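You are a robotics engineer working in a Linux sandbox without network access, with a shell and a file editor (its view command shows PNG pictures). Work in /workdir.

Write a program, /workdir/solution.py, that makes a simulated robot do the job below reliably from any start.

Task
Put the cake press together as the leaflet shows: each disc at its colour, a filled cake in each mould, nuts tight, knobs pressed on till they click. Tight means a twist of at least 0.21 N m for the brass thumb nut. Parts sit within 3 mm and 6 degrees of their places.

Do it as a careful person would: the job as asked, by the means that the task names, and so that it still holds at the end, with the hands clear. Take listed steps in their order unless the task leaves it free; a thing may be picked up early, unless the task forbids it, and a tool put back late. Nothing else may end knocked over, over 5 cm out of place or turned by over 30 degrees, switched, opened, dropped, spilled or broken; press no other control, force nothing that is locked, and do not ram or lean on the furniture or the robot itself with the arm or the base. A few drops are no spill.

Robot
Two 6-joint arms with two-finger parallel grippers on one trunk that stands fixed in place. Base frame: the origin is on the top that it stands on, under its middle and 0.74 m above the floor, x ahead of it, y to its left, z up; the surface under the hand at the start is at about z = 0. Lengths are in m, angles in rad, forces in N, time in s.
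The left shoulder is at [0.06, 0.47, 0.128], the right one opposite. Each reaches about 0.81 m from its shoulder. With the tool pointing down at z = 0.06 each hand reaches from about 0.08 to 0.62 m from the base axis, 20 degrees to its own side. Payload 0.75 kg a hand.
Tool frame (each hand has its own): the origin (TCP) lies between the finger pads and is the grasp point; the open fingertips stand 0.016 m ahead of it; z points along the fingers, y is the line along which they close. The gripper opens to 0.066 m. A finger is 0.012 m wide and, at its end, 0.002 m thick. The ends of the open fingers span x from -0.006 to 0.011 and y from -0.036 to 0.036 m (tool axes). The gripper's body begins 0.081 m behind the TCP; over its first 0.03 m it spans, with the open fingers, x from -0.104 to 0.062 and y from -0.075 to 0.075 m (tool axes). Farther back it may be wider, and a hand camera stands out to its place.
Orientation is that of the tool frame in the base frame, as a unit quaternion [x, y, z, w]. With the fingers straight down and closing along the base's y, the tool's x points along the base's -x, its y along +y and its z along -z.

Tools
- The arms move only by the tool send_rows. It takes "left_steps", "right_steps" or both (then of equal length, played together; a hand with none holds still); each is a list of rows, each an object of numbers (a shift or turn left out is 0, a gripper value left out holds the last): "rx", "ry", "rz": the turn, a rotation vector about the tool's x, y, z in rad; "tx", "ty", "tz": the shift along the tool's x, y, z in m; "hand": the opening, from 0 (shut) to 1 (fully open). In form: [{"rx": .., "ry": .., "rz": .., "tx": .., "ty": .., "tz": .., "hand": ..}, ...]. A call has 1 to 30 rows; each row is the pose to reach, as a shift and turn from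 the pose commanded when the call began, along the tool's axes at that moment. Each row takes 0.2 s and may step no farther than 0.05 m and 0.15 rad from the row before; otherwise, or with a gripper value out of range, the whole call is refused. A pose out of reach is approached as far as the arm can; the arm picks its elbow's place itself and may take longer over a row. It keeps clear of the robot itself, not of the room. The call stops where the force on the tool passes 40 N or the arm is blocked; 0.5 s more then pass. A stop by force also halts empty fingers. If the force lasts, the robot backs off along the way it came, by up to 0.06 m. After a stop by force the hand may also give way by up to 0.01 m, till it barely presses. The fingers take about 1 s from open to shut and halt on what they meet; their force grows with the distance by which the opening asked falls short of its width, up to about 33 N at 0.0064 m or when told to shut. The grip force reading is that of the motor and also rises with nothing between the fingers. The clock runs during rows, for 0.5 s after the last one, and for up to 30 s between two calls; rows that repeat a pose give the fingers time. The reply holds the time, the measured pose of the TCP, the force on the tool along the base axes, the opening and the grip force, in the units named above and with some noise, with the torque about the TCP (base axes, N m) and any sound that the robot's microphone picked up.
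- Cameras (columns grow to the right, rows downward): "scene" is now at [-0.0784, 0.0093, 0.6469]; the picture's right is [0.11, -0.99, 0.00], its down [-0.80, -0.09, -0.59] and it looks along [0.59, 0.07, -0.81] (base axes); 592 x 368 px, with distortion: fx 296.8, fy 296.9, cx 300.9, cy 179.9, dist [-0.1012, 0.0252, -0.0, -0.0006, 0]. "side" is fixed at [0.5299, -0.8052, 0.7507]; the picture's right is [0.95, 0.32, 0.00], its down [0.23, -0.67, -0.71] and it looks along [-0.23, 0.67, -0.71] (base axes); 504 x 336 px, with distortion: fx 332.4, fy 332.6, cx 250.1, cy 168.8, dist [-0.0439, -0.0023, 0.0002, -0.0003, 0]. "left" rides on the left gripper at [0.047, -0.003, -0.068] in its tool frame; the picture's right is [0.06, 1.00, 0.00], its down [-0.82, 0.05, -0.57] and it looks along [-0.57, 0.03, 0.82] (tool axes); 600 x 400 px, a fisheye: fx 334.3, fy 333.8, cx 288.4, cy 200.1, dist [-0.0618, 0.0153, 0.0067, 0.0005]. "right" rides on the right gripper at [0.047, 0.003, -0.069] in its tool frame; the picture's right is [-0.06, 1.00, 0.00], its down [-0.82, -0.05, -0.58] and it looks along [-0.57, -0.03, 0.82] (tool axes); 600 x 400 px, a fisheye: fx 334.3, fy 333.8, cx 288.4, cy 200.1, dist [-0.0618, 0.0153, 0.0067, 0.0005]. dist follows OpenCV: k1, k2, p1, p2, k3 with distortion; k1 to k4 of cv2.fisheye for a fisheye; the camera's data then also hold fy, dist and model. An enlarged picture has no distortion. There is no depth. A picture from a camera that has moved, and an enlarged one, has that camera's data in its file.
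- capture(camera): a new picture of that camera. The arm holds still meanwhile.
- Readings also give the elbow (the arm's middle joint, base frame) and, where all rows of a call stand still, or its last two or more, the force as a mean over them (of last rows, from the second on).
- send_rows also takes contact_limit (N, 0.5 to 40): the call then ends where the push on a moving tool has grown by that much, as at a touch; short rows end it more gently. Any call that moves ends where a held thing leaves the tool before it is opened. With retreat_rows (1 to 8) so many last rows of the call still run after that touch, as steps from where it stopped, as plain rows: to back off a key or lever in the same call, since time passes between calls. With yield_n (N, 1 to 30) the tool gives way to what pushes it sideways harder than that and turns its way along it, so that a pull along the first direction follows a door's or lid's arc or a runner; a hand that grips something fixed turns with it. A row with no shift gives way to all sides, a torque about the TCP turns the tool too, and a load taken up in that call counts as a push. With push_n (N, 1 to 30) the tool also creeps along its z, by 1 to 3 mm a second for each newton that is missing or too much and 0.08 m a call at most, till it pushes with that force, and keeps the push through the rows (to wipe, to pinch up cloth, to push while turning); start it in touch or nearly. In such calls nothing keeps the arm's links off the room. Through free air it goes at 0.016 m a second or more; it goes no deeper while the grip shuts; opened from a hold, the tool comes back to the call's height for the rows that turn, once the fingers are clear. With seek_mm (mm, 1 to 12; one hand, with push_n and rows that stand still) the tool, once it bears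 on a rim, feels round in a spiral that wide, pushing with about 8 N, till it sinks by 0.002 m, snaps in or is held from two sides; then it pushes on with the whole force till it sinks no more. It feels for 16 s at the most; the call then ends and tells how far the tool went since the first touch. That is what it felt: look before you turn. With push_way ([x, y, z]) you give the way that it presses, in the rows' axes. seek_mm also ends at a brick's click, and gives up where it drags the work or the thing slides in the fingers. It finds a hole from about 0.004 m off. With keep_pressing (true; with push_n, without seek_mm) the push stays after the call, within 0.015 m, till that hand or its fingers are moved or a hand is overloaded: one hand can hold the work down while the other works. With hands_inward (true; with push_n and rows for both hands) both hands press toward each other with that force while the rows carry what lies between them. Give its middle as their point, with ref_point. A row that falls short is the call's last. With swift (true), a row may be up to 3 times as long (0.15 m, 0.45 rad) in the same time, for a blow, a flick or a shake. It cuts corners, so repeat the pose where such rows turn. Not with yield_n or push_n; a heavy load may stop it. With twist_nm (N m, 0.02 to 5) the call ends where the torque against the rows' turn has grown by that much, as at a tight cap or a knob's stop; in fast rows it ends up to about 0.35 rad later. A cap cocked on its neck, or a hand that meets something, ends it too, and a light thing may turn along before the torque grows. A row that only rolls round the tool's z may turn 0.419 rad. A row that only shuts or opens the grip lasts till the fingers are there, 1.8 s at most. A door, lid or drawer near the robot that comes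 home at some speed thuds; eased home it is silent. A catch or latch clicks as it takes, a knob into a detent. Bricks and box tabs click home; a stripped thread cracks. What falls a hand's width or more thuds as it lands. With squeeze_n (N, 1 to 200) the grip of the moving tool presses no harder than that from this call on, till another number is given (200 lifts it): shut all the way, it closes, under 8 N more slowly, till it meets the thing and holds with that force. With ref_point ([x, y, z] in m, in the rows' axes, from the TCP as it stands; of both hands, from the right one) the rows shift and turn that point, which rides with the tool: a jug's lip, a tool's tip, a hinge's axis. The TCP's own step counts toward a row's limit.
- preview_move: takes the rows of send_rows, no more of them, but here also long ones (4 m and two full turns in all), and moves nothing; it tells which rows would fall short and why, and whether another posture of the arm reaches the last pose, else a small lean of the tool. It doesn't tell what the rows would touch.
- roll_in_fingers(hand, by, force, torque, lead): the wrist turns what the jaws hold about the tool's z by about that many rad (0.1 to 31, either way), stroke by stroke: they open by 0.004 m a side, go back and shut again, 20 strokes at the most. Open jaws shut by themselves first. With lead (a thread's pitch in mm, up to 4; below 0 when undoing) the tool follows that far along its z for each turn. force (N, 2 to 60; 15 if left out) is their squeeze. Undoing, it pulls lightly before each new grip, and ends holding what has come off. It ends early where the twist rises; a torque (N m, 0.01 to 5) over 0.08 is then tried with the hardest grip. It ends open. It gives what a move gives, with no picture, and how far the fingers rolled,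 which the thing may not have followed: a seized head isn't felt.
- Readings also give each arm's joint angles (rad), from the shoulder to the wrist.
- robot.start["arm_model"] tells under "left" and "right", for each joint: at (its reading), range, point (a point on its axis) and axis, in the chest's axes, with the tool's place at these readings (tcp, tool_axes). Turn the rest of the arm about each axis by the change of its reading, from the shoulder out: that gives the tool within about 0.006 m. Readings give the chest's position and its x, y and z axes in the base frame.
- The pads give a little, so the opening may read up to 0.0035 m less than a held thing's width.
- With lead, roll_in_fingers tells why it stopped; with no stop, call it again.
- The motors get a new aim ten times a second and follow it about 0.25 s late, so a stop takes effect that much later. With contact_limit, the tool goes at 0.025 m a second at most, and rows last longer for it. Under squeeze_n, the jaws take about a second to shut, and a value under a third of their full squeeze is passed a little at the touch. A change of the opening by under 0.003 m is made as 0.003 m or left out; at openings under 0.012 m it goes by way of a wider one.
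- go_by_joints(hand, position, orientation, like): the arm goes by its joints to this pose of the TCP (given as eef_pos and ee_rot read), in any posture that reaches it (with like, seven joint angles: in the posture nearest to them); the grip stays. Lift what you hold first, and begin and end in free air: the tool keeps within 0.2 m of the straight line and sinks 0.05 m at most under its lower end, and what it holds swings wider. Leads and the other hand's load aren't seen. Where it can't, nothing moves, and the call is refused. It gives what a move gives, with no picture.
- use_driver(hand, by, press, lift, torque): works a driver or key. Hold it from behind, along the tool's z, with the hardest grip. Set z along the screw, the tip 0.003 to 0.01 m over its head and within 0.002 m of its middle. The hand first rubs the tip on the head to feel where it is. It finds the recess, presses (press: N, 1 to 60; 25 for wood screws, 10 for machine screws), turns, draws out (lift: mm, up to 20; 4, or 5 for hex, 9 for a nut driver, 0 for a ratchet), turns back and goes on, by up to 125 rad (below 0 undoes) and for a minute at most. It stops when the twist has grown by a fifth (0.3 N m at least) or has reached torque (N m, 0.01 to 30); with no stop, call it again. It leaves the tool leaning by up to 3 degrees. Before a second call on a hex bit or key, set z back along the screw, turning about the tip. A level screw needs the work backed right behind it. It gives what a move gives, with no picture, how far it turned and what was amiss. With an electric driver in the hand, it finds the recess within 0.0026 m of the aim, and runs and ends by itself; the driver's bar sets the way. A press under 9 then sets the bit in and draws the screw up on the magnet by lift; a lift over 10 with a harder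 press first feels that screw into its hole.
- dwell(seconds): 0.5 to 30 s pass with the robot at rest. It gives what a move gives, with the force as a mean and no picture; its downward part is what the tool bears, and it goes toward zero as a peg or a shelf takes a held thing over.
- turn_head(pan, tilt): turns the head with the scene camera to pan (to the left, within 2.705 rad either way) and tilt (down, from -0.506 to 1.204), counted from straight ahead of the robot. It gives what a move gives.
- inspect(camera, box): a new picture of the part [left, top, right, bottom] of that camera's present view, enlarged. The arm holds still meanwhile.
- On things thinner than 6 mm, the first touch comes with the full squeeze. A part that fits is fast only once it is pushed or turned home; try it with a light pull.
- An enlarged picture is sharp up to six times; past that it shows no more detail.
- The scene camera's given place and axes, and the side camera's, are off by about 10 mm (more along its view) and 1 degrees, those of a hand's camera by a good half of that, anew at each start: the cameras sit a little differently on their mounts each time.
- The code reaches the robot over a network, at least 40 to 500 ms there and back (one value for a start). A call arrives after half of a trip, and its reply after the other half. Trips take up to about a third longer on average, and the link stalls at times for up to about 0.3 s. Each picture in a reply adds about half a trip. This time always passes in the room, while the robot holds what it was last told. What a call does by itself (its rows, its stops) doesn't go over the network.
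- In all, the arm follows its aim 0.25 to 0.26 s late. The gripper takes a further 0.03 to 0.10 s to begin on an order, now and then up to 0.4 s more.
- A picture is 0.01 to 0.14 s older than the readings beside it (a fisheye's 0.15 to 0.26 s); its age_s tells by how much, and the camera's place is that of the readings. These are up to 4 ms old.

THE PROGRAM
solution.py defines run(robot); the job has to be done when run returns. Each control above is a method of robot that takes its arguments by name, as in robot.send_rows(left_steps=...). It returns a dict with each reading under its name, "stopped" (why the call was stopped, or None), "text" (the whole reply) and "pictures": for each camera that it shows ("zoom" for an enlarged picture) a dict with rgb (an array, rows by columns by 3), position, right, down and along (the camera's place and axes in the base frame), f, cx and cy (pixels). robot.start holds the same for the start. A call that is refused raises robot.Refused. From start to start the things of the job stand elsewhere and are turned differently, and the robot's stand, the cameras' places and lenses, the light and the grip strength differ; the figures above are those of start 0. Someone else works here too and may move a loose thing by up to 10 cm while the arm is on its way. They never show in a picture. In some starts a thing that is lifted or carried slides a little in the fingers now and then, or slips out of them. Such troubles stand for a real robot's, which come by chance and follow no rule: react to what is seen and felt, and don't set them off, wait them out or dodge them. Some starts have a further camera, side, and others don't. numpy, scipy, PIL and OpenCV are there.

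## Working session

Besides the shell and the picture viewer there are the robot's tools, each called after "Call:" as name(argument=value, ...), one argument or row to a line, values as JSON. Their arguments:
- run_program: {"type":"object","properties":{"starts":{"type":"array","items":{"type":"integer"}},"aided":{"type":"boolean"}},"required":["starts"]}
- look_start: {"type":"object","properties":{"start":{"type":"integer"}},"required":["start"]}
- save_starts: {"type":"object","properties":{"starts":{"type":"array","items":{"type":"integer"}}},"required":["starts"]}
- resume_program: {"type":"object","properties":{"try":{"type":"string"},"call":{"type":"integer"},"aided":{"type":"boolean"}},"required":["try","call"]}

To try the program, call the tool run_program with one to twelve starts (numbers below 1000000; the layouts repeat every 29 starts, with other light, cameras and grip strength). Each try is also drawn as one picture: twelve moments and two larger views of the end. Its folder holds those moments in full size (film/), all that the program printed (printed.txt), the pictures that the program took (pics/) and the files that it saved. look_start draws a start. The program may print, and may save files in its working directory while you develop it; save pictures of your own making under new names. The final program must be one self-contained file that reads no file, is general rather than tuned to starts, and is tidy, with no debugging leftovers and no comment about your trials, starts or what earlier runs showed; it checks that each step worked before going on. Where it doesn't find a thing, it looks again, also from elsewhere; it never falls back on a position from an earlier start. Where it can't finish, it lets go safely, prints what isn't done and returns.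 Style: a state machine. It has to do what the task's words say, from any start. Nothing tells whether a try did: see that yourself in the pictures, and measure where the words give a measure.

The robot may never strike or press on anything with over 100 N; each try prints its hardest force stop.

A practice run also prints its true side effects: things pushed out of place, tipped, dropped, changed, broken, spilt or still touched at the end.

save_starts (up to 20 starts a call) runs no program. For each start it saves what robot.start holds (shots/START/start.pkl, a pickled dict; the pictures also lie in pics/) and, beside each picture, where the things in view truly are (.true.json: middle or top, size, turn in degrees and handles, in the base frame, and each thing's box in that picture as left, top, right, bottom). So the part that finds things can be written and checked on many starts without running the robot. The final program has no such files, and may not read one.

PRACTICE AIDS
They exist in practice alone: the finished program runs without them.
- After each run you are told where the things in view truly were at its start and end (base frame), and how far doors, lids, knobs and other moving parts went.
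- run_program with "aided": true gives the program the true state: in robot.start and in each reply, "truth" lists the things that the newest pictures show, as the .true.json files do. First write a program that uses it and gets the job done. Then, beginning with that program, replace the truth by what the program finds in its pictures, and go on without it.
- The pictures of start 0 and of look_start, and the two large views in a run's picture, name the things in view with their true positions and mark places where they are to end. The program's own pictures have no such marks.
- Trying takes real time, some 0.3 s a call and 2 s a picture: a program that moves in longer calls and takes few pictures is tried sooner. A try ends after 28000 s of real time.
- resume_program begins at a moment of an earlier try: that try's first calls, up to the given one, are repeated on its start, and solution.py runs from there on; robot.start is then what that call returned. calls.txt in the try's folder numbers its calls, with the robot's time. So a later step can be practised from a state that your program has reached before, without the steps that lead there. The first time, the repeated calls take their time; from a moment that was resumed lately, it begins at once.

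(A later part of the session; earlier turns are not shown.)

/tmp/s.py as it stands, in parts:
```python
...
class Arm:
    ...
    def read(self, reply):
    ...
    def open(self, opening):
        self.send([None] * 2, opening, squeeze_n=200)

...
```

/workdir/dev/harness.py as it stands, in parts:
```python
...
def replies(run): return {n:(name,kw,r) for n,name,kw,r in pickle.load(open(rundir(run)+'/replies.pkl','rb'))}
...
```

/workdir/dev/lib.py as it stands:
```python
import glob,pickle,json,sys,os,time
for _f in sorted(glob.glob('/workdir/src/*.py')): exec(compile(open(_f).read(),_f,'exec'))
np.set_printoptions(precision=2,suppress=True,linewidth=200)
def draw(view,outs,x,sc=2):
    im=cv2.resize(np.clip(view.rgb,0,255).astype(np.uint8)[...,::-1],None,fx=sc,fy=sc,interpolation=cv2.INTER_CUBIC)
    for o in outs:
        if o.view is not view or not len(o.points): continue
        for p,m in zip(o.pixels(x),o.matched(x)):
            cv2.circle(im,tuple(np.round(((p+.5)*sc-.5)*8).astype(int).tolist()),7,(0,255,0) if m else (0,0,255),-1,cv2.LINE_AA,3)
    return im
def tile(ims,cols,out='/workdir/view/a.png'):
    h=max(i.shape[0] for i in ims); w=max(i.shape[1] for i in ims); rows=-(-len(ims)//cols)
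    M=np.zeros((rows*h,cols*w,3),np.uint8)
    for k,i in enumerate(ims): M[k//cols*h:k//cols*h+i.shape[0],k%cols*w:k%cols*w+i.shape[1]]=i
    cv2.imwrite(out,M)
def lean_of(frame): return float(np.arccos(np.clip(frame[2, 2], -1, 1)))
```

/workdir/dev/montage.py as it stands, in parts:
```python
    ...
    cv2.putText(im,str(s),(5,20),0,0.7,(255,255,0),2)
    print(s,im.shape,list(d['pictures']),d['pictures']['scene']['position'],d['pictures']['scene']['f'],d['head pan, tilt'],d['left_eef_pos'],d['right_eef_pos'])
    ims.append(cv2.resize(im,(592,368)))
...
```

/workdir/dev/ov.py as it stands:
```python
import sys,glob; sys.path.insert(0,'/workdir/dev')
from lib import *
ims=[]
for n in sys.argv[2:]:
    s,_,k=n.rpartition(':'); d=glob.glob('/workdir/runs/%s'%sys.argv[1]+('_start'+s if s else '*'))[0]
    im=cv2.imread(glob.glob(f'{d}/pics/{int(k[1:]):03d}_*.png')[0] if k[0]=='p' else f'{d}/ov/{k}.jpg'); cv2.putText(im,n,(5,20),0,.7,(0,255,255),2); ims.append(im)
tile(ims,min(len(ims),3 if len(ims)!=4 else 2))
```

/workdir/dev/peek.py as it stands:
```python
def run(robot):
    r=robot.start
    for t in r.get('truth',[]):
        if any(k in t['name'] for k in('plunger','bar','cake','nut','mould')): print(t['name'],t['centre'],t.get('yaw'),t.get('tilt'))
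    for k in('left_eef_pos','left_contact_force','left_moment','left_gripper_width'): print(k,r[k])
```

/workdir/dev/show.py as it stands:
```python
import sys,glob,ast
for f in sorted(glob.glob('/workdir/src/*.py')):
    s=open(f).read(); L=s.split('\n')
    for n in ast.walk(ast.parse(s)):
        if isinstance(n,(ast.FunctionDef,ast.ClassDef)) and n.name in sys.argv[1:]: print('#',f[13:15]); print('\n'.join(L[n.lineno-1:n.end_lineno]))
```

```bash
cd /workdir; grep -n "nut" runs/080_start184/log.txt | head -70; grep -n -B30 -A12 "not seen on its stud" runs/080_start184/log.txt | cut -c1-200
```

```text
477:CHOOSE #720 t=1304 cpu=1.6 nut 0 left final from [72.2 54.0 -0.0] lean 0 cost 3.4
478:    ov301 find_part nut m=0.58 [-0.1 0.2 -0.0 -0.0 0.0 0.0]
479:    ov302 nut_by_lobes nut m=0.75 [0.1 0.1 -0.2 -0.0 0.0 -53.7]
480:    ov303 find_part nut m=0.58 [-0.0 -0.1 -0.0 -0.0 0.0 -0.0]
481:    ov304 nut_by_lobes nut m=0.71 [0.1 0.1 -0.4 -0.0 0.0 -34.9]
484:    ov305 nut_by_lobes nut m=0.79 [0.2 0.2 0.0 0.0 -0.0 -43.9]
485:    ov306 nut_by_lobes nut m=0.84 [0.7 0.2 -0.4 -0.5 -19.2 -42.8]
486:    ov307 nut_by_lobes nut m=0.69 [0.1 0.1 0.0 -0.0 -0.0 -46.0]
487:    ov308 nut_by_lobes nut m=0.77 [-0.7 0.0 1.0 -0.8 21.3 -40.1]
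488:    ov309 nut_by_lobes nut m=0.70 [0.2 0.2 0.0 -0.0 -0.0 -44.2]
489:    ov310 nut_by_lobes nut m=0.80 [-1.0 0.1 1.2 -0.6 29.4 -38.9]
491:    ov311 nut_by_lobes nut m=0.69 [0.2 0.2 0.0 -0.0 -0.0 -44.1]
492:    ov312 nut_by_lobes nut m=0.87 [-0.9 0.1 1.2 -0.3 29.4 -39.5]
493:    ov313 nut_by_lobes nut m=0.71 [0.1 0.2 0.0 -0.0 -0.0 -42.1]
494:    ov314 nut_by_lobes nut m=0.87 [-0.9 0.1 1.2 0.5 27.4 -36.8]
500:    ov315 nut_by_lobes nut m=0.22 [-0.5 0.6 7.5 -0.0 -0.0 242.9]
501:    ov316 nut_by_lobes nut m=0.41 [2.5 -0.8 -2.6 151.5 98.2 -254.1]
502:!! Setback in SCREW: the nut is not seen on its stud
508:CHOOSE #767 t=1377 cpu=42.5 nut 0 right to [130.0 -10.0] from [28.0 -112.6 -0.0] lean 0 cost 6.2
509:    ov317 find_part nut m=0.66 [-0.6 1.2 -0.0 -0.0 -0.0 -0.0]
510:    ov318 nut_by_lobes nut m=0.77 [0.0 0.1 -0.1 -0.0 -0.0 -263.0]
511:    ov319 find_part nut m=0.66 [-0.0 0.4 0.0 -0.0 0.0 0.0]
512:    ov320 nut_by_lobes nut m=0.82 [0.0 0.0 -0.0 -0.0 0.0 -263.3]
515:    ov321 nut_by_lobes nut m=0.76 [0.1 -0.1 -0.0 0.0 0.0 -253.6]
516:    ov322 nut_by_lobes nut m=0.81 [1.0 -0.2 -1.0 1.5 -25.4 -260.2]
517:    ov323 nut_by_lobes nut m=0.76 [0.1 -0.1 -0.0 0.0 0.0 -264.0]
518:    ov324 nut_by_lobes nut m=0.78 [-0.2 -0.1 0.2 1.0 11.1 -256.2]
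519:    ov325 nut_by_lobes nut m=0.84 [0.1 -0.1 -0.0 0.0 0.0 265.2]
520:    ov326 nut_by_lobes nut m=0.85 [-0.1 -0.1 0.1 1.1 8.8 -257.2]
522:    ov327 nut_by_lobes nut m=0.77 [0.1 -0.2 -0.0 0.0 0.0 269.4]
523:    ov328 nut_by_lobes nut m=0.78 [0.6 -0.1 -0.6 1.7 -13.5 268.5]
527:    ov329 find_placed nut m=0.67 [-0.3 -0.5 0.0 0.0 0.0 -0.0]
529:CHOOSE #792 t=1453 cpu=1.4 nut 0 left final from [129.6 -10.1 0.0] lean 0 cost 2.0
530:    ov330 find_part nut m=0.61 [0.5 -1.6 -0.0 0.0 0.0 -0.0]
531:    ov331 nut_by_lobes nut m=0.75 [-0.0 -0.1 -0.2 0.0 0.0 3.1]
532:    ov332 find_part nut m=0.67 [0.2 -0.2 -0.1 0.0 -0.0 -0.0]
533:    ov333 nut_by_lobes nut m=0.81 [-0.1 -0.2 -0.2 0.0 0.0 7.2]
536:    ov334 nut_by_lobes nut m=0.64 [-0.2 0.1 -0.0 -0.0 0.0 5.5]
537:    ov335 nut_by_lobes nut m=0.79 [1.1 0.2 -1.2 -1.6 -35.4 -1.3]
538:    ov336 nut_by_lobes nut m=0.79 [-0.2 0.1 0.0 -0.0 0.0 3.0]
539:    ov337 nut_by_lobes nut m=0.82 [-0.7 0.1 0.4 -1.5 16.8 6.0]
540:    ov338 nut_by_lobes nut m=0.67 [-0.2 0.1 -0.0 -0.0 0.0 2.2]
541:    ov339 nut_by_lobes nut m=0.78 [-1.2 0.1 1.0 -0.6 30.2 5.5]
543:    ov340 nut_by_lobes nut m=0.76 [-0.2 0.1 0.0 -0.0 0.0 6.3]
544:    ov341 nut_by_lobes nut m=0.83 [-1.1 0.1 1.0 -0.8 27.8 2.6]
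545:    ov342 nut_by_lobes nut m=0.78 [-0.2 0.1 -0.0 -0.0 0.0 2.2]
546:    ov343 nut_by_lobes nut m=0.87 [-1.1 0.0 0.9 -1.0 28.7 0.0]
551:    ov344 nut_by_lobes nut m=0.77 [-0.3 0.8 0.6 -0.0 -0.0 -20.0]
552:    ov345 nut_by_lobes nut m=0.74 [-0.6 0.2 -1.0 -0.0 -0.0 -161.4]
553:    ov346 nut_by_lobes nut m=0.80 [-0.6 0.3 -1.3 -0.0 -0.0 218.1]
554:    ov347 nut_by_lobes nut m=0.82 [-0.5 0.3 -0.9 -0.0 -0.0 181.2]
555:    ov348 nut_by_lobes nut m=0.75 [-0.7 0.4 -1.3 -0.0 -0.0 206.1]
556:    ov349 nut_by_lobes nut m=0.80 [-1.0 0.4 -1.1 -0.0 -0.0 199.5]
557:    ov350 nut_by_lobes nut m=0.78 [-0.7 0.2 -0.6 -0.0 -0.0 15.0]
560:    ov351 nut_by_lobes nut m=0.78 [-0.7 0.2 -1.0 -0.0 -0.0 85.0]
563:    ov352 find_placed nut m=0.59 [-0.0 0.2 -0.3 -0.0 0.0 0.0]
566:CHOOSE #898 t=1650 cpu=52.3 nut 1 right final from [202.6 -548.8 5.8] lean 47 cost 5.9
567:    ov353 find_part nut m=0.14 [-5.1 -6.6 -0.0 0.0 0.0 1.0]
568:    ov354 nut_by_lobes nut m=0.14 [-0.0 -0.0 0.0 -0.0 -0.0 -0.2]
569:    ov355 nut_by_lobes nut m=0.22 [-0.0 -0.0 0.0 0.0 -0.0 -105.7]
570:!! Setback in APPROACH: the nut is not where it was
576:!! Setback in CHOOSE: no nut can be taken
582:!! Setback in CHOOSE: no nut can be taken
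588:CHOOSE #1042 t=2058 cpu=44.7 nut 1 right to [160.0 40.0] from [607.9 -561.9 5.8] lean 18 cost 10.4
589:    ov356 find_part nut m=0.25 [-4.4 -8.1 -0.0 0.0 0.0 18.3]
590:    ov357 nut_by_lobes nut m=0.22 [-0.2 -0.0 0.0 0.0 -0.0 -204.4]
591:    ov358 nut_by_lobes nut m=0.23 [0.1 -0.0 0.1 0.0 -0.0 -7.9]
592:!! Setback in APPROACH: the nut is not where it was
598:!! Setback in CHOOSE: no nut can be taken
604:!! Setback in CHOOSE: no nut can be taken
472-  LOWER #716 t=1300 cpu=0.0 
473-  RELEASE #717 t=1304 cpu=0.0 
474-    ov300 find_placed bar m=0.83 [0.0 0.1 -0.0 -0.1 0.3 -1.3]
475-  VERIFY #719 t=1304 cpu=0.1 part-goal [0.6 -0.4 -0.0] tilt 0.0 TRUE [1.8 -0.7 0.0] tilt 0
476-  ACCEPT #720 t=1304 cpu=0.0 
477-CHOOSE #720 t=1304 cpu=1.6 nut 0 left final from [72.2 54.0 -0.0] lean 0 cost 3.4
478-    ov301 find_part nut m=0.58 [-0.1 0.2 -0.0 -0.0 0.0 0.0]
479-    ov302 nut_by_lobes nut m=0.75 [0.1 0.1 -0.2 -0.0 0.0 -53.7]
480-    ov303 find_part nut m=0.58 [-0.0 -0.1 -0.0 -0.0 0.0 -0.0]
481-    ov304 nut_by_lobes nut m=0.71 [0.1 0.1 -0.4 -0.0 0.0 -34.9]
482-  APPROACH #720 t=1320 cpu=0.5 
483-  GRASP #727 t=1326 cpu=0.0 w=29.0 part-goal [-226.6 -147.2 -100.9]
484-    ov305 nut_by_lobes nut m=0.79 [0.2 0.2 0.0 0.0 -0.0 -43.9]
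485-    ov306 nut_by_lobes nut m=0.84 [0.7 0.2 -0.4 -0.5 -19.2 -42.8]
486-    ov307 nut_by_lobes nut m=0.69 [0.1 0.1 0.0 -0.0 -0.0 -46.0]
487-    ov308 nut_by_lobes nut m=0.77 [-0.7 0.0 1.0 -0.8 21.3 -40.1]
488-    ov309 nut_by_lobes nut m=0.70 [0.2 0.2 0.0 -0.0 -0.0 -44.2]
489-    ov310 nut_by_lobes nut m=0.80 [-1.0 0.1 1.2 -0.6 29.4 -38.9]
490-  CARRY #730 t=1342 cpu=1.2 w=29.0 part-goal [0.3 -0.6 22.8]
491-    ov311 nut_by_lobes nut m=0.69 [0.2 0.2 0.0 -0.0 -0.0 -44.1]
492-    ov312 nut_by_lobes nut m=0.87 [-0.9 0.1 1.2 -0.3 29.4 -39.5]
493-    ov313 nut_by_lobes nut m=0.71 [0.1 0.2 0.0 -0.0 -0.0 -42.1]
494-    ov314 nut_by_lobes nut m=0.87 [-0.9 0.1 1.2 0.5 27.4 -36.8]
495-  ALIGN #739 t=1348 cpu=0.5 w=29.0 part-goal [0.2 0.5 12.8]
496-  LOWER #744 t=1354 cpu=0.0 
497-    #750 send_rows: heard: thud, thud, thud
498-  RELEASE #748 t=1358 cpu=0.0 
499-  VERIFY #750 t=1358 cpu=0.0 part-goal [1.3 -0.7 10.0] tilt 0.8 
500-    ov315 nut_by_lobes nut m=0.22 [-0.5 0.6 7.5 -0.0 -0.0 242.9]
501-    ov316 nut_by_lobes nut m=0.41 [2.5 -0.8 -2.6 151.5 98.2 -254.1]
502:!! Setback in SCREW: the nut is not seen on its stud
503-  SCREW #750 t=1361 cpu=1.1 
504-  RECOVER #753 t=1364 cpu=0.0 
505-  SURVEY #755 t=1377 cpu=13.1 
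506-  CALIBRATE #767 t=1377 cpu=0.0 
507-  SEARCH #767 t=1377 cpu=0.0 
508-CHOOSE #767 t=1377 cpu=42.5 nut 0 right to [130.0 -10.0] from [28.0 -112.6 -0.0] lean 0 cost 6.2
509-    ov317 find_part nut m=0.66 [-0.6 1.2 -0.0 -0.0 -0.0 -0.0]
510-    ov318 nut_by_lobes nut m=0.77 [0.0 0.1 -0.1 -0.0 -0.0 -263.0]
511-    ov319 find_part nut m=0.66 [-0.0 0.4 0.0 -0.0 0.0 0.0]
512-    ov320 nut_by_lobes nut m=0.82 [0.0 0.0 -0.0 -0.0 0.0 -263.3]
513-  APPROACH #767 t=1424 cpu=0.4 
514-  GRASP #774 t=1430 cpu=0.0 w=29.0 part-goal [-102.2 -100.7 13.5]
```

```bash
cd /workdir/dev; python show.py screw regrip_nut nut_on_stud lower 2>&1 | head -260
```

```text
# 35
def nut_on_stud(nut, seat, view):
    """The nut on the stud of that seat, where the view shows it: straight, unless it clearly hangs askew."""
    nut = replace(nut, frame=upright(*seat[:2, 3], nut.place[2]))
    shifts, tilts = span(0.001, 0.001), span(0.56, 0.07)
    straight = nut_by_lobes(nut, view, (0.001, 0.001, 0.01, 0, 0), x=shifts, y=shifts, z=span(0.005, 0.001))
    if straight.match > SURE:
        return straight
    askew = nut_by_lobes(nut, view, (0.003, 0.003, 0.01, 0.3, 0.3), x=2 * shifts, y=2 * shifts, z=3 * shifts,
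                         rx=tilts, ry=tilts)
    return askew if askew.tilt > COCKED and askew.match > straight.match + 0.08 else straight
# 70
    def regrip_nut(self, forward=0.0):
        """Lets go of the nut, rolls the wrist back and centres on it. Returns its height over its seat."""
        arm, nut, seat = self.arm, self.transfer.part, self.transfer.goal
        arm.open(NUT.width + 0.01)
        arm.roll(arm.limits[0, 5] + 0.03 - arm.joints[5], 0.4)
        seen = nut_on_stud(nut, seat, arm.look())
        if seen.match < 0.45:
            nut.match = 0
            raise Setback("the nut is not seen on its stud")
        nut.frame = seen.frame
        if nut.tilt > COCKED:
            raise Setback("the nut hangs askew on its stud")
        arm.settle(upright(*nut.place, yaw_of(arm.tool) + np.pi) @ upright(forward, 0) @ Grip(NUT).tool, 0.8 * MM, 3)
        return nut.place[2] - seat[2, 3]
# 70
    def lower(self):
        arm, kind, final = self.arm, self.arm.held.kind, self.transfer.final
        goal = self.tool_over(self.transfer.goal if kind.halts else self.aim_point(), kind.perch * final - 0.001)
        arm.move_straight(goal)
        if arm.tool[2, 3] - goal[2, 3] > 0.003:
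            if not final:
                return State.SET_DOWN
            arm.settle(goal, 1.5 * MM, 3)
        if arm.tool[2, 3] - goal[2, 3] > 0.004:
            raise Setback(f"the {kind.name} does not go down into its place")
        self.hand_over()
        return State.RELEASE
# 70
    def screw(self):
        """Runs the nut down stroke by stroke till it meets the bar."""
        arm = self.arm
        for _ in range(16):
            near = self.regrip_nut() < PITCH + 0.0006
            arm.shut(200 if near else 12)
            angle = min(arm.limits[1, 5] - 0.03 - arm.joints[5], 4.4 if near else 6)
            reply = arm.roll(angle, 0.15 if near else 0.4, 0.8 * PITCH * angle / (2 * np.pi), twist_nm=0.07)
            if near and reply["stopped"]:
                return State.TIGHTEN
        raise Setback("the nut does not run down")
```

```bash
cd /workdir/dev; cat > /tmp/a.py <<'E'
from harness import *
import numpy as np
R=replies('080_start184')
for n in range(736,754):
    name,kw,rep=R[n]
    tr=[(t['name'],np.round(np.array(t['centre'])*1000,1).tolist(),t.get('tilt')) for t in rep.get('truth',[]) if 'nut' in t['name'] or 'bar' in t['name']] if rep else None
    k={a:(b if not a.endswith('steps') else (len(b),b[-1])) for a,b in kw.items()}
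    print(n,name,k)
    if rep: print('    ',np.round(np.array(rep['left_eef_pos'])*1000,1),rep.get('left_gripper_width'),rep.get('left_gripper_force'),rep.get('left_contact_force'),rep.get('stopped'),tr)
E
python /tmp/a.py 2>&1 | cut -c1-330 || true; python -c "
import sys; sys.path.insert(0,'.')
exec(open('/tmp/a.py').read())" | cut -c1-360
```

```text
Traceback (most recent call last):
  File "/tmp/a.py", line 1, in <module>
    from harness import *
ModuleNotFoundError: No module named 'harness'
736 send_rows {'left_steps': (23, {'tx': -0.21772529122711234, 'ty': 0.15712941926212443, 'tz': -0.0009196128180884236, 'rx': -0.010958635528171539, 'ry': -0.009718145532694731, 'rz': 0.8266018339014809}), 'swift': True}
     [300.8 202.8 190.2] 0.029 32.8 [4.8, -3.6, 2.0] None [('guide bar', [301.0, 64.0, 108.0], 0)]
737 capture {'camera': 'left'}Traceback (most recent call last):
  File "<string>", line 3, in <module>
    exec(open('/tmp/a.py').read())
    ~~~~^^^^^^^^^^^^^^^^^^^^^^^^^^
  File "<string>", line 9, in <module>
KeyError: 'left_eef_pos'
```

```bash
cd /workdir/dev; python show.py release align carry NUT 2>&1 | head -200; python ov.py 080_start184 305 306 308 310 312 314 315 316
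```

```text
# 70
    def carry(self):
        """Takes the part over its goal leg by leg, with a look before each at whether it has slid."""
        arm, transfer = self.arm, self.transfer
        for legs in (1, 2, 3):
            seen = self.find_held(arm.look())
            stance = place_stance(arm, transfer.grip, transfer.goal, transfer.final,
                                  with_brace(self.bench.things, transfer.brace))
            if stance is None:
                raise Setback(f"the {arm.held.kind.name} cannot be set down as it is held")
            self.stance = stance
            if legs == 3 and not seen:
                return State.SET_DOWN
            self.travel(arm, stance.gate, legs)
        return State.ALIGN
# 70
    def align(self):
        arm, kind, final = self.arm, self.arm.held.kind, self.transfer.final
        for _ in range(1 + final):
            view = arm.look()
            if not self.find_held(view):
                return State.SET_DOWN
            self.find_receiver(view)
            arm.settle(self.tool_over(self.aim_point(), (kind.entry - kind.seat) * final + 0.003),
                       (0.5 if final else 2) * MM)
        if final and kind is CAKE:
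            return State.SINK_CAKE
        return State.ENTER if final and kind.halts else State.LOWER
# 70
    def release(self):
        arm, part = self.arm, self.transfer.part
        arm.open(self.stance.opening)
        arm.follow(climb(arm, arm.tool, part.place[2] + part.kind.height + TIP + 0.015))
        if self.brace and self.fastened:
            self.brace.arm.open(self.brace.opening)
        return State.VERIFY
```

```bash
cd /workdir/dev; cat > /tmp/a.py <<'E'
from harness import *
import numpy as np,sys
R=replies(RUN)
for n in range(A0,A1):
    name,kw,rep=R[n]
    tr=[(t['name'],np.round(np.array(t['centre'])*1000,1).tolist(),t.get('tilt')) for t in rep.get('truth',[]) if PAT in t['name']] if rep else None
    k={a:(b if not a.endswith('steps') else (len(b),{x:round(y,4) for x,y in b[-1].items()})) for a,b in kw.items()}
    print(n,name,k)
    if rep and S+'_eef_pos' in rep: print('    ',np.round(np.array(rep[S+'_eef_pos'])*1000,1),rep.get(S+'_gripper_width'),rep.get(S+'_gripper_force'),rep.get(S+'_contact_force'),rep.get('stopped'),tr)
    else: print('    ',tr)
E
python -c "
import sys; sys.path.insert(0,'.')
RUN='080_start184';A0=727;A1=754;PAT='nut';S='left'
exec(open('/tmp/a.py').read())" | cut -c1-300
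```

```text
727 capture {'camera': 'left'}
     []
728 send_rows {'left_steps': (7, {'tx': -0.0, 'ty': 0.0, 'tz': 0.0165, 'rx': 0.0009, 'ry': 0.0003, 'rz': 0.0018}), 'swift': True}
     [73.1 53.6 23.7] 0.0436 0.1 [0.0, -2.4, -0.8] None []
729 send_rows {'left_steps': (4, {'tx': 0.0, 'ty': 0.0, 'tz': 0.0, 'rx': 0.0, 'ry': 0.0, 'rz': 0.0, 'hand': 0.0}), 'squeeze_n': 200}
     [73.1 53.7 23.7] 0.029 33.3 [0.0, -3.6, 0.5] None []
730 send_rows {'left_steps': (7, {'tx': -0.0002, 'ty': -0.0001, 'tz': -0.0149, 'rx': 0.0, 'ry': -0.0001, 'rz': -0.0001}), 'swift': True}
     [73.4 54.9 37.4] 0.029 33.2 [0.1, 5.8, -4.5] None []
731 capture {'camera': 'left'}
     []
732 go_by_joints {'hand': 'left', 'position': [0.07364129183752756, 0.05129251205584362, 0.0477449565057638], 'orientation': [0.027018081071737126, 0.9995298593884536, -0.014440987142574985, 0.001241521827026092]}
     [73.4 54.7 37.6] 0.029 33.1 [-0.4, -3.7, -0.2] None []
733 send_rows {'left_steps': (16, {'tx': -0.0005, 'ty': -0.0002, 'tz': -0.1541, 'rx': 0.0003, 'ry': -0.0005, 'rz': -0.0012}), 'swift': True}
     [ 75.3  57.  190. ] 0.029 32.5 [0.0, 6.8, -6.3] None []
734 capture {'camera': 'left'}
     []
735 go_by_joints {'hand': 'left', 'position': [0.07546408905396242, 0.05711475475526878, 0.2002641229161846], 'orientation': [0.025928160776862403, 0.9995790844178822, -0.01295132792044131, 0.0012835802018188987]}
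     [ 75.3  56.9 190.3] 0.029 33.1 [-0.3, -5.7, 1.0] None []
736 send_rows {'left_steps': (23, {'tx': -0.2177, 'ty': 0.1571, 'tz': -0.0009, 'rx': -0.011, 'ry': -0.0097, 'rz': 0.8266}), 'swift': True}
     [300.8 202.8 190.2] 0.029 32.8 [4.8, -3.6, 2.0] None []
737 capture {'camera': 'left'}
     []
738 go_by_joints {'hand': 'left', 'position': [0.30103705171787776, 0.20252142471602846, 0.1983070575194792], 'orientation': [0.4249628136777767, 0.905113321128546, -0.006104201130111682, 0.011799221808402692]}
     [300.7 202.9 190.1] 0.029 32.5 [2.9, -3.8, 1.6] None []
739 send_rows {'left_steps': (9, {'tx': 0.0002, 'ty': 0.0, 'tz': 0.0294, 'rx': 0.0006, 'ry': 0.0009, 'rz': 0.0024}), 'swift': True}
     [301.  202.3 160.7] 0.029 33.1 [1.2, -0.8, -1.5] None []
740 capture {'camera': 'left'}
     []
741 send_rows {'left_steps': (8, {'tx': -0.0005, 'ty': 0.0001, 'tz': 0.0102, 'rx': -0.001, 'ry': -0.0294, 'rz': 0.0029}), 'swift': True}
     [302.1 202.  151.2] 0.029 33.3 [4.6, -5.3, 1.6] None []
742 send_rows {'left_steps': (4, {'tx': -0.0, 'ty': -0.0, 'tz': 0.0, 'rx': -0.0016, 'ry': -0.0025, 'rz': 0.0007}), 'swift': True}
     [301.6 202.9 151. ] 0.029 33.1 [1.2, -1.9, 0.8] None []
743 send_rows {'left_steps': (4, {'tx': 0.0, 'ty': -0.0, 'tz': -0.0, 'rx': 0.0018, 'ry': 0.0022, 'rz': 0.0007}), 'swift': True}
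     [301.3 203.  149.5] 0.029 33.3 [-0.2, -2.0, -0.2] None []
744 capture {'camera': 'left'}
     []
745 send_rows {'left_steps': (5, {'tx': 0.0002, 'ty': 0.0, 'tz': 0.0075, 'rx': -0.0001, 'ry': 0.0038, 'rz': -0.0002}), 'swift': True}
     [302.4 201.8 146.7] 0.029 32.9 [3.7, -4.5, 5.1] None []
746 send_rows {'left_steps': (5, {'tx': -0.0, 'ty': -0.0, 'tz': 0.0, 'rx': -0.0003, 'ry': -0.0054, 'rz': -0.0001}), 'swift': True}
     [302.2 201.9 146.8] 0.029 32.4 [1.5, -2.5, 1.5] None []
747 send_rows {'left_steps': (4, {'tx': 0.0, 'ty': 0.0, 'tz': -0.0, 'rx': 0.001, 'ry': 0.0039, 'rz': -0.0006}), 'swift': True}
     [302.2 202.  146.7] 0.029 32.7 [3.6, -3.3, 6.5] None []
748 send_rows {'left_steps': (4, {'tx': 0.0, 'ty': -0.0, 'tz': 0.0, 'rx': 0.0, 'ry': 0.0, 'rz': 0.0006}), 'swift': True}
     [302.2 202.  146.7] 0.029 33.3 [3.7, -4.6, 5.6] None []
749 send_rows {'left_steps': (2, {'tx': 0.0, 'ty': 0.0, 'tz': 0.0, 'rx': 0.0, 'ry': 0.0, 'rz': 0.0, 'hand': 0.6212}), 'squeeze_n': 200}
     [302.1 202.1 146.6] 0.0409 0.0 [3.3, -3.2, 3.5] None []
750 send_rows {'left_steps': (9, {'tx': -0.0018, 'ty': 0.0005, 'tz': -0.0309, 'rx': -0.0015, 'ry': -0.0134, 'rz': -0.0001}), 'swift': True}
     [301.3 202.9 173.7] 0.0409 0.0 [0.3, -0.3, -0.4] None []
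751 send_rows {'left_steps': (2, {'tx': 0.0, 'ty': 0.0, 'tz': 0.0, 'rx': 0.0, 'ry': 0.0, 'rz': 0.0, 'hand': 0.5909}), 'squeeze_n': 200}
     [301.4 202.8 173.9] 0.038 0.1 [-2.6, 3.6, -4.3] None []
752 send_rows {'left_steps': (8, {'tx': 0.0012, 'ty': -0.0001, 'tz': 0.0007, 'rx': -0.0048, 'ry': -0.004, 'rz': -3.0025}), 'swift': True}
     [301.5 202.7 174.1] 0.038 0.0 [1.3, -3.0, 0.1] None []
753 capture {'camera': 'left'}
     []
```

View /workdir/view/a.png

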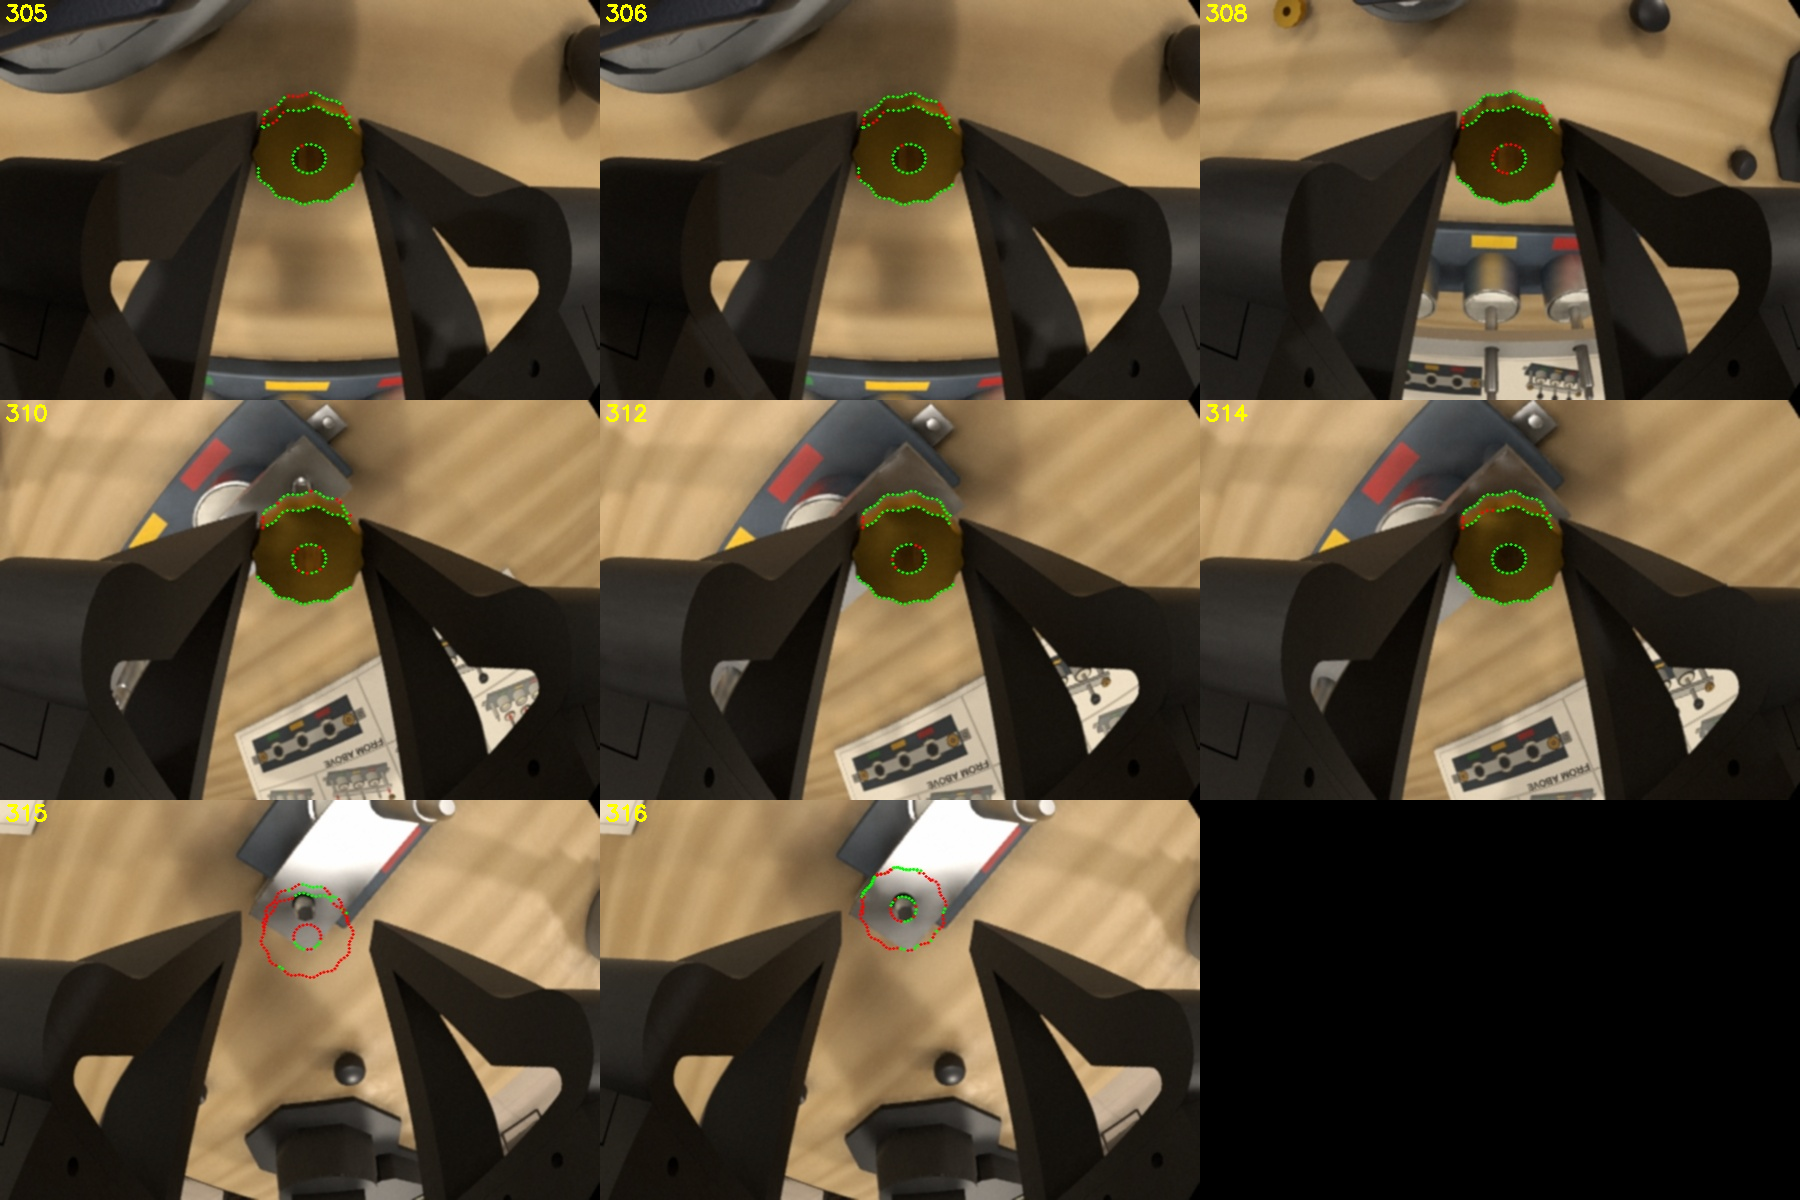

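```bash
cd /workdir/dev; grep -n "NUT\b" ../src/25_parts.py | head; python show.py Kind NUT aim_point tool_over find_receiver hand_over 2>&1 | head -120; cd ../runs; ls -d 06[4-6]* 080* | wc -l; for d in 06[456]_start* 080_start*; do awk -v d=$d '/^CHOOSE/{n=($0 ~ / nut . .* final/)} n&&/ALIGN #/{a=$0} n&&/LOWER #/{l=$2} n&&/RELEASE #/&&l{r=$2} n&&/VERIFY #/&&l{split($0,x,"part-goal"); split(a,y,"part-goal"); print d,l,r,"align",y[2],"rel",x[2]; l=""}' $d/log.txt 2>/dev/null; done | cut -c1-120
```

```text
144:NUT = Kind("nut", Shape(1.5).cylinder(14.3, 7.8, 18.1).cylinder(9, 0, 7.8)
151:KINDS = (DISC, MOULD, CAKE, PLUNGER, BAR, NUT, KNOB)
152:LOBED_NUT = (Shape(1.2).cylinder(13.6, 6, 18.1, outlined=False).cylinder(9, 0, 6).circle(4.3, 0).circle(9, 0)
# 25
class Kind:
    """A kind of part: what it looks like, how it is held and where it goes (m)."""

    name: str
    shape: Shape
    places: tuple   # along the plate, in mm
    ring: tuple     # radius and height of its clearest circle
    width: float    # between the fingers
    hold: float     # height of the fingertips over its underside
    seat: float     # height of its underside when in place
    entry: float    # height of its underside where it meets what it fits onto
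    mass: float
    fall: float = 0.0    # how far over its seat it is when the fingers near what it goes into
    perch: float = 0.0   # how far over its seat it rests till it is screwed or pressed home
    halts: tuple = ()      # heights of its underside at which it may catch on the way down
    leeway: float = 1.0    # how far off centre it may stay, if nothing else keeps it in the middle
    squeeze: float = 200   # the hardest grip that it bears, in N
    rests: tuple = ()      # how it lies after a fall: its tilt in degrees, and how high its origin is then
    stops: tuple = ()      # how it is let go on its way to upright, where that is not as it rests

    @property
    def height(self):
        return self.shape.bounds()[1][2]

    @property
    def middle(self):
        """The middle of its widest piece."""
        return UP * (np.mean(self.shape.cylinders[0][3:5]) if self.shape.cylinders else self.height / 2)

    def resting_poses(self, spot, step, rests=()):
        """Every way, to a step in degrees, in which it can rest with its middle over a spot."""
        poses = []
        for tilt, height in ((0, 0), *(rests or self.rests)):
            for yaw in range(0, 360, step) if tilt % 180 else [0]:
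                turn = rotation(yaw * DEG * UP) @ rotation([tilt * DEG, 0, 0])
                poses.append(pose(turn, spot + height * UP - turn @ self.middle * (1, 1, 0)))
        return poses
# 70
    def tool_over(self, seat, height):
        """The tool's pose that holds the part at a height over its seat, turned as it is to rest there."""
        yaw = yaw_of(inverse(seat) @ self.arm.tool @ self.arm.held.frame)
        if self.arm.held.kind is BAR:
            yaw = np.pi * round(yaw / np.pi)
        return shifted(seat, height * UP) @ upright(0, 0, 0, yaw) @ inverse(self.arm.held.frame)
# 70
    def find_receiver(self, view):
        receiver = self.receiver()
        if receiver:
            others = self.bench.fixtures + ([self.arm.held.moved(self.arm.tool)] if self.arm.held else [])
            seen = measure(receiver, view, (0.001, 0.001, 0, 0, 0, 0), others,
                           trials=twists(x=span(0.002, 0.0005), y=span(0.002, 0.0005)))
            if seen.match > 0.6 and length(seen.place[:2] - self.transfer.goal[:2, 3]) < 0.003:
                receiver.frame = seen.frame
# 70
    def aim_point(self):
        """Where the held part has to go."""
        goal, receiver = self.transfer.goal.copy(), self.receiver()
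        if receiver:
            goal[:2, 3] = receiver.place[:2]
        if self.job[0] is BAR and self.transfer.final:
            rods = [self.bench.strays(self.bench.seated[PLUNGER, index], index)[1] for index in range(len(STATIONS))]
            goal[:2, 3] += (np.min(rods, 0) + np.max(rods, 0)) / 2
        if self.brace:
            clamp = self.brace.arm.tool
            goal[:3, 3] = apply(clamp, apply(inverse(clamp), goal[:3, 3]) * (1, 0, 1))
        return goal
# 70
    def hand_over(self):
        """Notes that the held part now rests where it is."""
        part = self.transfer.part = replace(self.arm.held.moved(self.arm.tool), shape=self.arm.held.kind.shape)
        self.bench.loose.append(part)
        self.arm.held = None
48
065_start157 #605 #606 align  [0.3 -0.2 13.4] rel  [0.1 0.0 6.8] tilt 0.4 
065_start157 #704 #705 align  [0.2 0.2 12.6] rel  [-0.4 0.5 7.3] tilt 0.2 
065_start159 #747 #748 align  [0.2 -0.0 13.5] rel  [-0.1 -0.3 6.6] tilt 0.5 
065_start159 #871 #872 align  [-0.0 -0.0 13.4] rel  [0.4 1.3 8.8] tilt 0.3 
065_start160 #675 #676 align  [-0.2 -0.2 13.2] rel  [0.3 -0.1 9.4] tilt 0.1 
065_start160 #787 #788 align  [-0.1 0.1 13.4] rel  [-0.0 0.5 6.7] tilt 0.4 
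065_start161 #683 #684 align  [-0.3 0.4 13.9] rel  [-0.2 0.0 7.3] tilt 0.1 
065_start161 #801 #802 align  [-0.2 -0.4 12.7] rel  [-0.5 0.2 7.4] tilt 0.4 
065_start162 #617 #618 align  [0.2 -0.2 14.5] rel  [-0.2 0.1 6.4] tilt 0.2 
065_start162 #733 #734 align  [0.3 -0.5 14.0] rel  [-0.5 0.1 7.3] tilt 0.4 
065_start163 #758 #759 align  [0.3 -0.0 13.4] rel  [-0.3 -0.5 6.8] tilt 0.4 
065_start163 #872 #873 align  [-0.0 0.2 13.2] rel  [-0.5 0.1 6.8] tilt 0.2 
065_start164 #682 #683 align  [-0.0 -0.2 13.2] rel  [0.3 -0.0 7.7] tilt 0.2 
065_start164 #774 #775 align  [-0.2 0.5 14.8] rel  [-0.3 0.4 7.7] tilt 0.2 
065_start165 #635 #636 align  [0.1 0.4 14.6] rel  [-0.2 0.0 7.2] tilt 0.2 
065_start165 #726 #727 align  [0.2 -0.2 13.8] rel  [-0.2 0.8 7.4] tilt 0.2 
065_start166 #754 #755 align  [0.6 -0.1 14.3] rel  [0.2 -0.7 6.5] tilt 0.2 
065_start166 #842 #843 align  [-0.1 -0.0 14.0] rel  [-0.1 0.6 7.2] tilt 0.2 
065_start167 #637 #638 align  [-0.2 0.5 12.7] rel  [0.1 -0.2 7.3] tilt 0.3 
065_start167 #719 #720 align  [-0.0 -0.2 13.2] rel  [-0.1 0.5 6.9] tilt 0.1 
065_start168 #675 #676 align  [0.0 -0.4 13.5] rel  [0.5 -0.1 6.4] tilt 0.2 
065_start168 #775 #776 align  [-0.2 -0.0 14.4] rel  [0.6 0.6 9.0] tilt 0.3 
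066_start169 #652 #653 align  [-0.3 -0.3 12.7] rel  [0.2 0.0 7.1] tilt 0.2 
066_start169 #737 #738 align  [-0.3 -0.0 14.6] rel  [-0.0 1.0 7.1] tilt 0.3 
066_start171 #667 #668 align  [0.3 0.4 13.3] rel  [0.3 -0.2 6.6] tilt 0.4 
066_start171 #757 #758 align  [0.3 -0.3 13.8] rel  [-0.3 0.7 7.0] tilt 0.3 
066_start172 #693 #694 align  [-0.2 0.1 14.2] rel  [0.0 -0.1 7.1] tilt 0.3 
066_start172 #824 #825 align  [0.1 -0.2 14.7] rel  [-0.6 0.7 7.3] tilt 0.4 
066_start173 #682 #683 align  [-0.0 0.2 13.8] rel  [0.1 0.1 7.2] tilt 0.1 
066_start174 #690 #691 align  [-0.5 -0.3 14.3] rel  [0.3 -0.4 6.6] tilt 0.3 
066_start174 #776 #777 align  [0.0 -0.0 13.0] rel  [-0.5 0.2 7.6] tilt 0.4 
066_start175 #854 #855 align  [-0.1 -0.1 13.8] rel  [0.1 0.3 6.8] tilt 0.2 
066_start175 #971 #972 align  [0.2 -0.4 14.9] rel  [-0.1 0.8 7.1] tilt 0.2 
066_start176 #709 #710 align  [0.5 0.1 14.2] rel  [-0.2 0.1 7.2] tilt 0.3 
066_start176 #794 #795 align  [0.2 0.5 14.9] rel  [-0.3 1.0 7.1] tilt 0.3 
066_start177 #730 #731 align  [-0.5 0.1 13.5] rel  [0.2 -0.5 6.6] tilt 0.6 
066_start177 #823 #824 align  [0.1 -0.2 13.6] rel  [-0.4 0.4 7.1] tilt 0.2 
066_start178 #604 #605 align  [0.3 -0.1 13.7] rel  [0.2 -0.6 6.7] tilt 0.2 
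066_start178 #701 #702 align  [0.1 -0.2 12.6] rel  [-0.5 0.3 7.3] tilt 0.5 
066_start179 #666 #667 align  [0.1 0.1 14.7] rel  [0.4 -0.4 6.5] tilt 0.2 
066_start179 #750 #751 align  [-0.2 0.0 14.0] rel  [-0.4 0.2 7.4] tilt 0.5 
066_start180 #662 #663 align  [0.3 0.1 13.5] rel  [0.0 -0.1 6.6] tilt 0.1 
066_start180 #751 #752 align  [0.3 -0.2 13.7] rel  [-0.2 0.2 7.3] tilt 0.1 
080_start181 #631 #632 align  [0.1 0.1 14.5] rel  [-0.1 0.1 6.6] tilt 0.2 
080_start181 #733 #734 align  [0.0 -0.2 13.6] rel  [-0.1 0.6 7.4] tilt 0.3 
080_start182 #696 #697 align  [-0.0 -0.4 13.8] rel  [-0.4 -0.7 6.8] tilt 0.5 
080_start182 #800 #801 align  [-0.0 -0.2 13.8] rel  [-0.5 0.3 6.9] tilt 0.3 
080_start183 #596 #597 align  [-0.5 0.2 13.1] rel  [0.1 -0.2 6.8] tilt 0.4 
080_start183 #687 #688 align  [0.5 0.1 14.0] rel  [-0.2 0.2 7.6] tilt 0.1 
080_start184 #744 #748 align  [0.2 0.5 12.8] rel  [1.3 -0.7 10.0] tilt 0.8 
080_start184 #820 #821 align  [-0.1 0.5 12.9] rel  [-0.3 0.2 6.3] tilt 0.3 
080_start185 #688 #689 align  [-0.4 -0.3 14.7] rel  [-0.2 0.1 6.6] tilt 0.4 
080_start185 #788 #789 align  [-0.3 0.2 14.3] rel  [-0.3 0.8 6.7] tilt 0.2 
080_start186 #706 #707 align  [0.3 0.0 13.6] rel  [-0.2 -0.0 7.0] tilt 0.4 
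080_start186 #799 #800 align  [-0.2 0.4 13.4] rel  [-0.3 0.2 6.9] tilt 0.1 
080_start187 #733 #734 align  [0.2 0.3 12.6] rel  [0.1 -0.2 7.4] tilt 0.1 
080_start187 #826 #827 align  [-0.4 -0.2 12.9] rel  [0.3 0.1 9.1] tilt 0.0 
080_start188 #724 #725 align  [0.4 -0.0 13.5] rel  [0.5 -0.3 8.3] tilt 0.1 
080_start188 #847 #848 align  [-0.3 0.1 13.2] rel  [-0.6 1.0 6.8] tilt 0.1 
080_start189 #668 #669 align  [0.1 -0.2 14.5] rel  [0.1 -0.2 7.3] tilt 0.3 
080_start189 #781 #782 align  [-0.1 0.4 13.8] rel  [0.1 1.2 6.5] tilt 0.3 
080_start190 #676 #677 align  [-0.3 -0.2 14.2] rel  [0.1 -0.5 6.7] tilt 0.2 
080_start190 #783 #784 align  [-0.4 0.1 12.7] rel  [-0.5 0.6 7.0] tilt 0.3 
080_start191 #636 #637 align  [0.3 -0.2 12.6] rel  [0.3 0.0 6.3] tilt 0.2 
080_start191 #737 #738 align  [0.1 -0.4 14.1] rel  [-0.7 -0.4 7.6] tilt 0.2 
080_start192 #644 #645 align  [-0.2 0.6 13.6] rel  [-0.1 -0.4 6.4] tilt 0.2 
080_start192 #747 #748 align  [0.5 -0.1 13.9] rel  [-0.1 0.8 6.7] tilt 0.2 
```

```bash
cd /workdir/dev; sed -n 140,156p ../src/25_parts.py; python show.py receiver enter verify accept move_straight settle recover 2>&1 | head -220
```

```text
               halts=(0.06,), leeway=0.0013, rests=((102, 0.0273),))
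BAR = Kind("bar", bar_shape(),
           (0,), (0.007, 0.012), width=0.032, hold=0.003, seat=0.102, entry=0.17, mass=0.25,
           halts=(0.16, 0.151, 0.144))
NUT = Kind("nut", Shape(1.5).cylinder(14.3, 7.8, 18.1).cylinder(9, 0, 7.8)
           .circle(4.3, 0).circle(9, 0).circle(14.3, 7.8).circle(14.3, 18.1).circle(4.3, 18.1),
           POSTS, (0.0143, 0.018), width=0.029, hold=0.007, seat=0.114, entry=0.125, mass=0.04, perch=0.0075,
           rests=((47, 0.0058), (90, 0.0146), (180, 0.0181)))
KNOB = Kind("knob", knob_shape(),
            STATIONS, (0.0165, 0.018), width=0.032, hold=0.01, seat=0.157, entry=0.17, mass=0.02, perch=0.002,
            leeway=0.0018, rests=((90, 0.016), (180, 0.027)))
KINDS = (DISC, MOULD, CAKE, PLUNGER, BAR, NUT, KNOB)
LOBED_NUT = (Shape(1.2).cylinder(13.6, 6, 18.1, outlined=False).cylinder(9, 0, 6).circle(4.3, 0).circle(9, 0)
             .lobes(14.1, 0.5, 12, 6).lobes(14.1, 0.5, 12, 18.1).circle(4.3, 18.1))
HELD_CAKE = cake_shape(8, 0.875)
SUNK_CAKE = cake_shape(12)   # as it looks at the bottom of a mould
MOULD_MOUTH = Shape().cylinder(60, 49, 50, bore=27, outlined=False)
# 40
    def move_straight(self, goal):
        start = self.tool
        way = difference(goal, start)
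        way[3:] *= np.abs(way[3:]) > 0.004
        count = int(max(length(way[:3]) / 0.01, length(way[3:]) / 0.03)) + 1
        self.follow([self.joints_for(nudged(start, way * (step + 1) / count)) for step in range(count)])
# 40
    def settle(self, goal, tolerance, tries=5):
        """Moves to the goal again and again till the tool is that close beside it."""
        for _ in range(tries):
            error = difference(goal, self.tool)
            if length(error[:2]) < tolerance and abs(error[2]) < tolerance + MM and length(error[3:]) < 0.012:
                return
            self.move_straight(goal)
        error = difference(goal, self.tool)
        if length(error[:2]) > tolerance + 0.003 or abs(error[2]) > 0.008:
            raise Setback(f"the {self.hand} hand does not get where it should")
# 70
    def receiver(self):
        """The seated part that the held one has to go onto, if there is one."""
        kind, index = self.job
        below = {MOULD: DISC, CAKE: MOULD, PLUNGER: MOULD}.get(kind)
        return self.bench.seated.get((below, index)) if self.transfer.final else None
# 70
    def enter(self):
        """Eases the part onto what takes it, a little aside after each catch, and then centres them together."""
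        arm, kind = self.arm, self.arm.held.kind
        aside = rotation(GOLDEN_ANGLE * self.nudges * UP) @ (MM * bool(self.nudges), 0, 0)
        for height in np.subtract(kind.halts, kind.seat):
            goal = shifted(self.tool_over(self.aim_point(), height), aside)
            arm.settle(goal, 0.6 * MM, 2)
            if arm.tool[2, 3] - goal[2, 3] > 0.003:
                self.nudge(f"the {kind.name} keeps catching on the way down")
                return State.ALIGN
        self.nudges = 0
        arm.settle(self.tool_over(self.transfer.goal, height), 0.5 * MM, 3)
        return State.LOWER
# 70
    def verify(self):
        if self.job[0] is NUT and self.transfer.final and not self.fastened:
            return State.SCREW
        part, seen = self.transfer.part, self.find_placed()
        kind, error = part.kind, seen.place - self.transfer.goal[:3, 3]
        if seen.match > 0.35:
            part.frame = seen.frame
        if not self.fastened:
            if seen.match <= 0.35:
                part.match = 0
                raise Setback(f"the {kind.name} is not where it was put")
            if not self.transfer.final:
                return State.CHOOSE
            if length(error[:2]) > 0.005 or error[2] > kind.perch + 0.004:
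                raise Setback(f"the {kind.name} does not sit in its place")
            if kind is KNOB:
                return State.PRESS if self.brace else State.BRACE_ROD
        askew = seen.match > 0.5 and length(self.bench.strays(part, self.job[1])).max() > kind.leeway
        return State.CENTRE if askew and self.nudges < NUDGES else State.ACCEPT
# 70
    def accept(self):
        self.withdraw_brace()
        self.bench.loose.remove(self.transfer.part)
        self.bench.seated[self.job] = self.transfer.part
        self.failures, self.nudges, self.tight = Counter(), 0, False
        for arm in self.arms:
            arm.clicked = False
        return State.CHOOSE
# 70
    def recover(self):
        """Tries again with a part that is still held, puts it back, or clears the hands for a new look."""
        arm, count = self.arm, self.setbacks[self.job]
        if arm is None:
            return State.SURVEY
        arm.relax()
        if arm.held and not arm.empty and not self.fastened:
            self.withdraw_brace()
            if count % 2 == 0 or count >= PATIENCE:
                goal = resting_place(self.arms, self.bench, self.transfer)
                self.transfer = replace(self.transfer, goal=goal, final=False, brace=None)
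            return State.BRACE_ROD if self.transfer.brace else State.CARRY
        if arm.held and self.fastened:
            self.hand_over()
        arm.held = None
        if self.stance:
            arm.open(self.stance.opening)
        self.withdraw_brace()
        return State.ACCEPT if self.job and self.fastened else State.SURVEY
```

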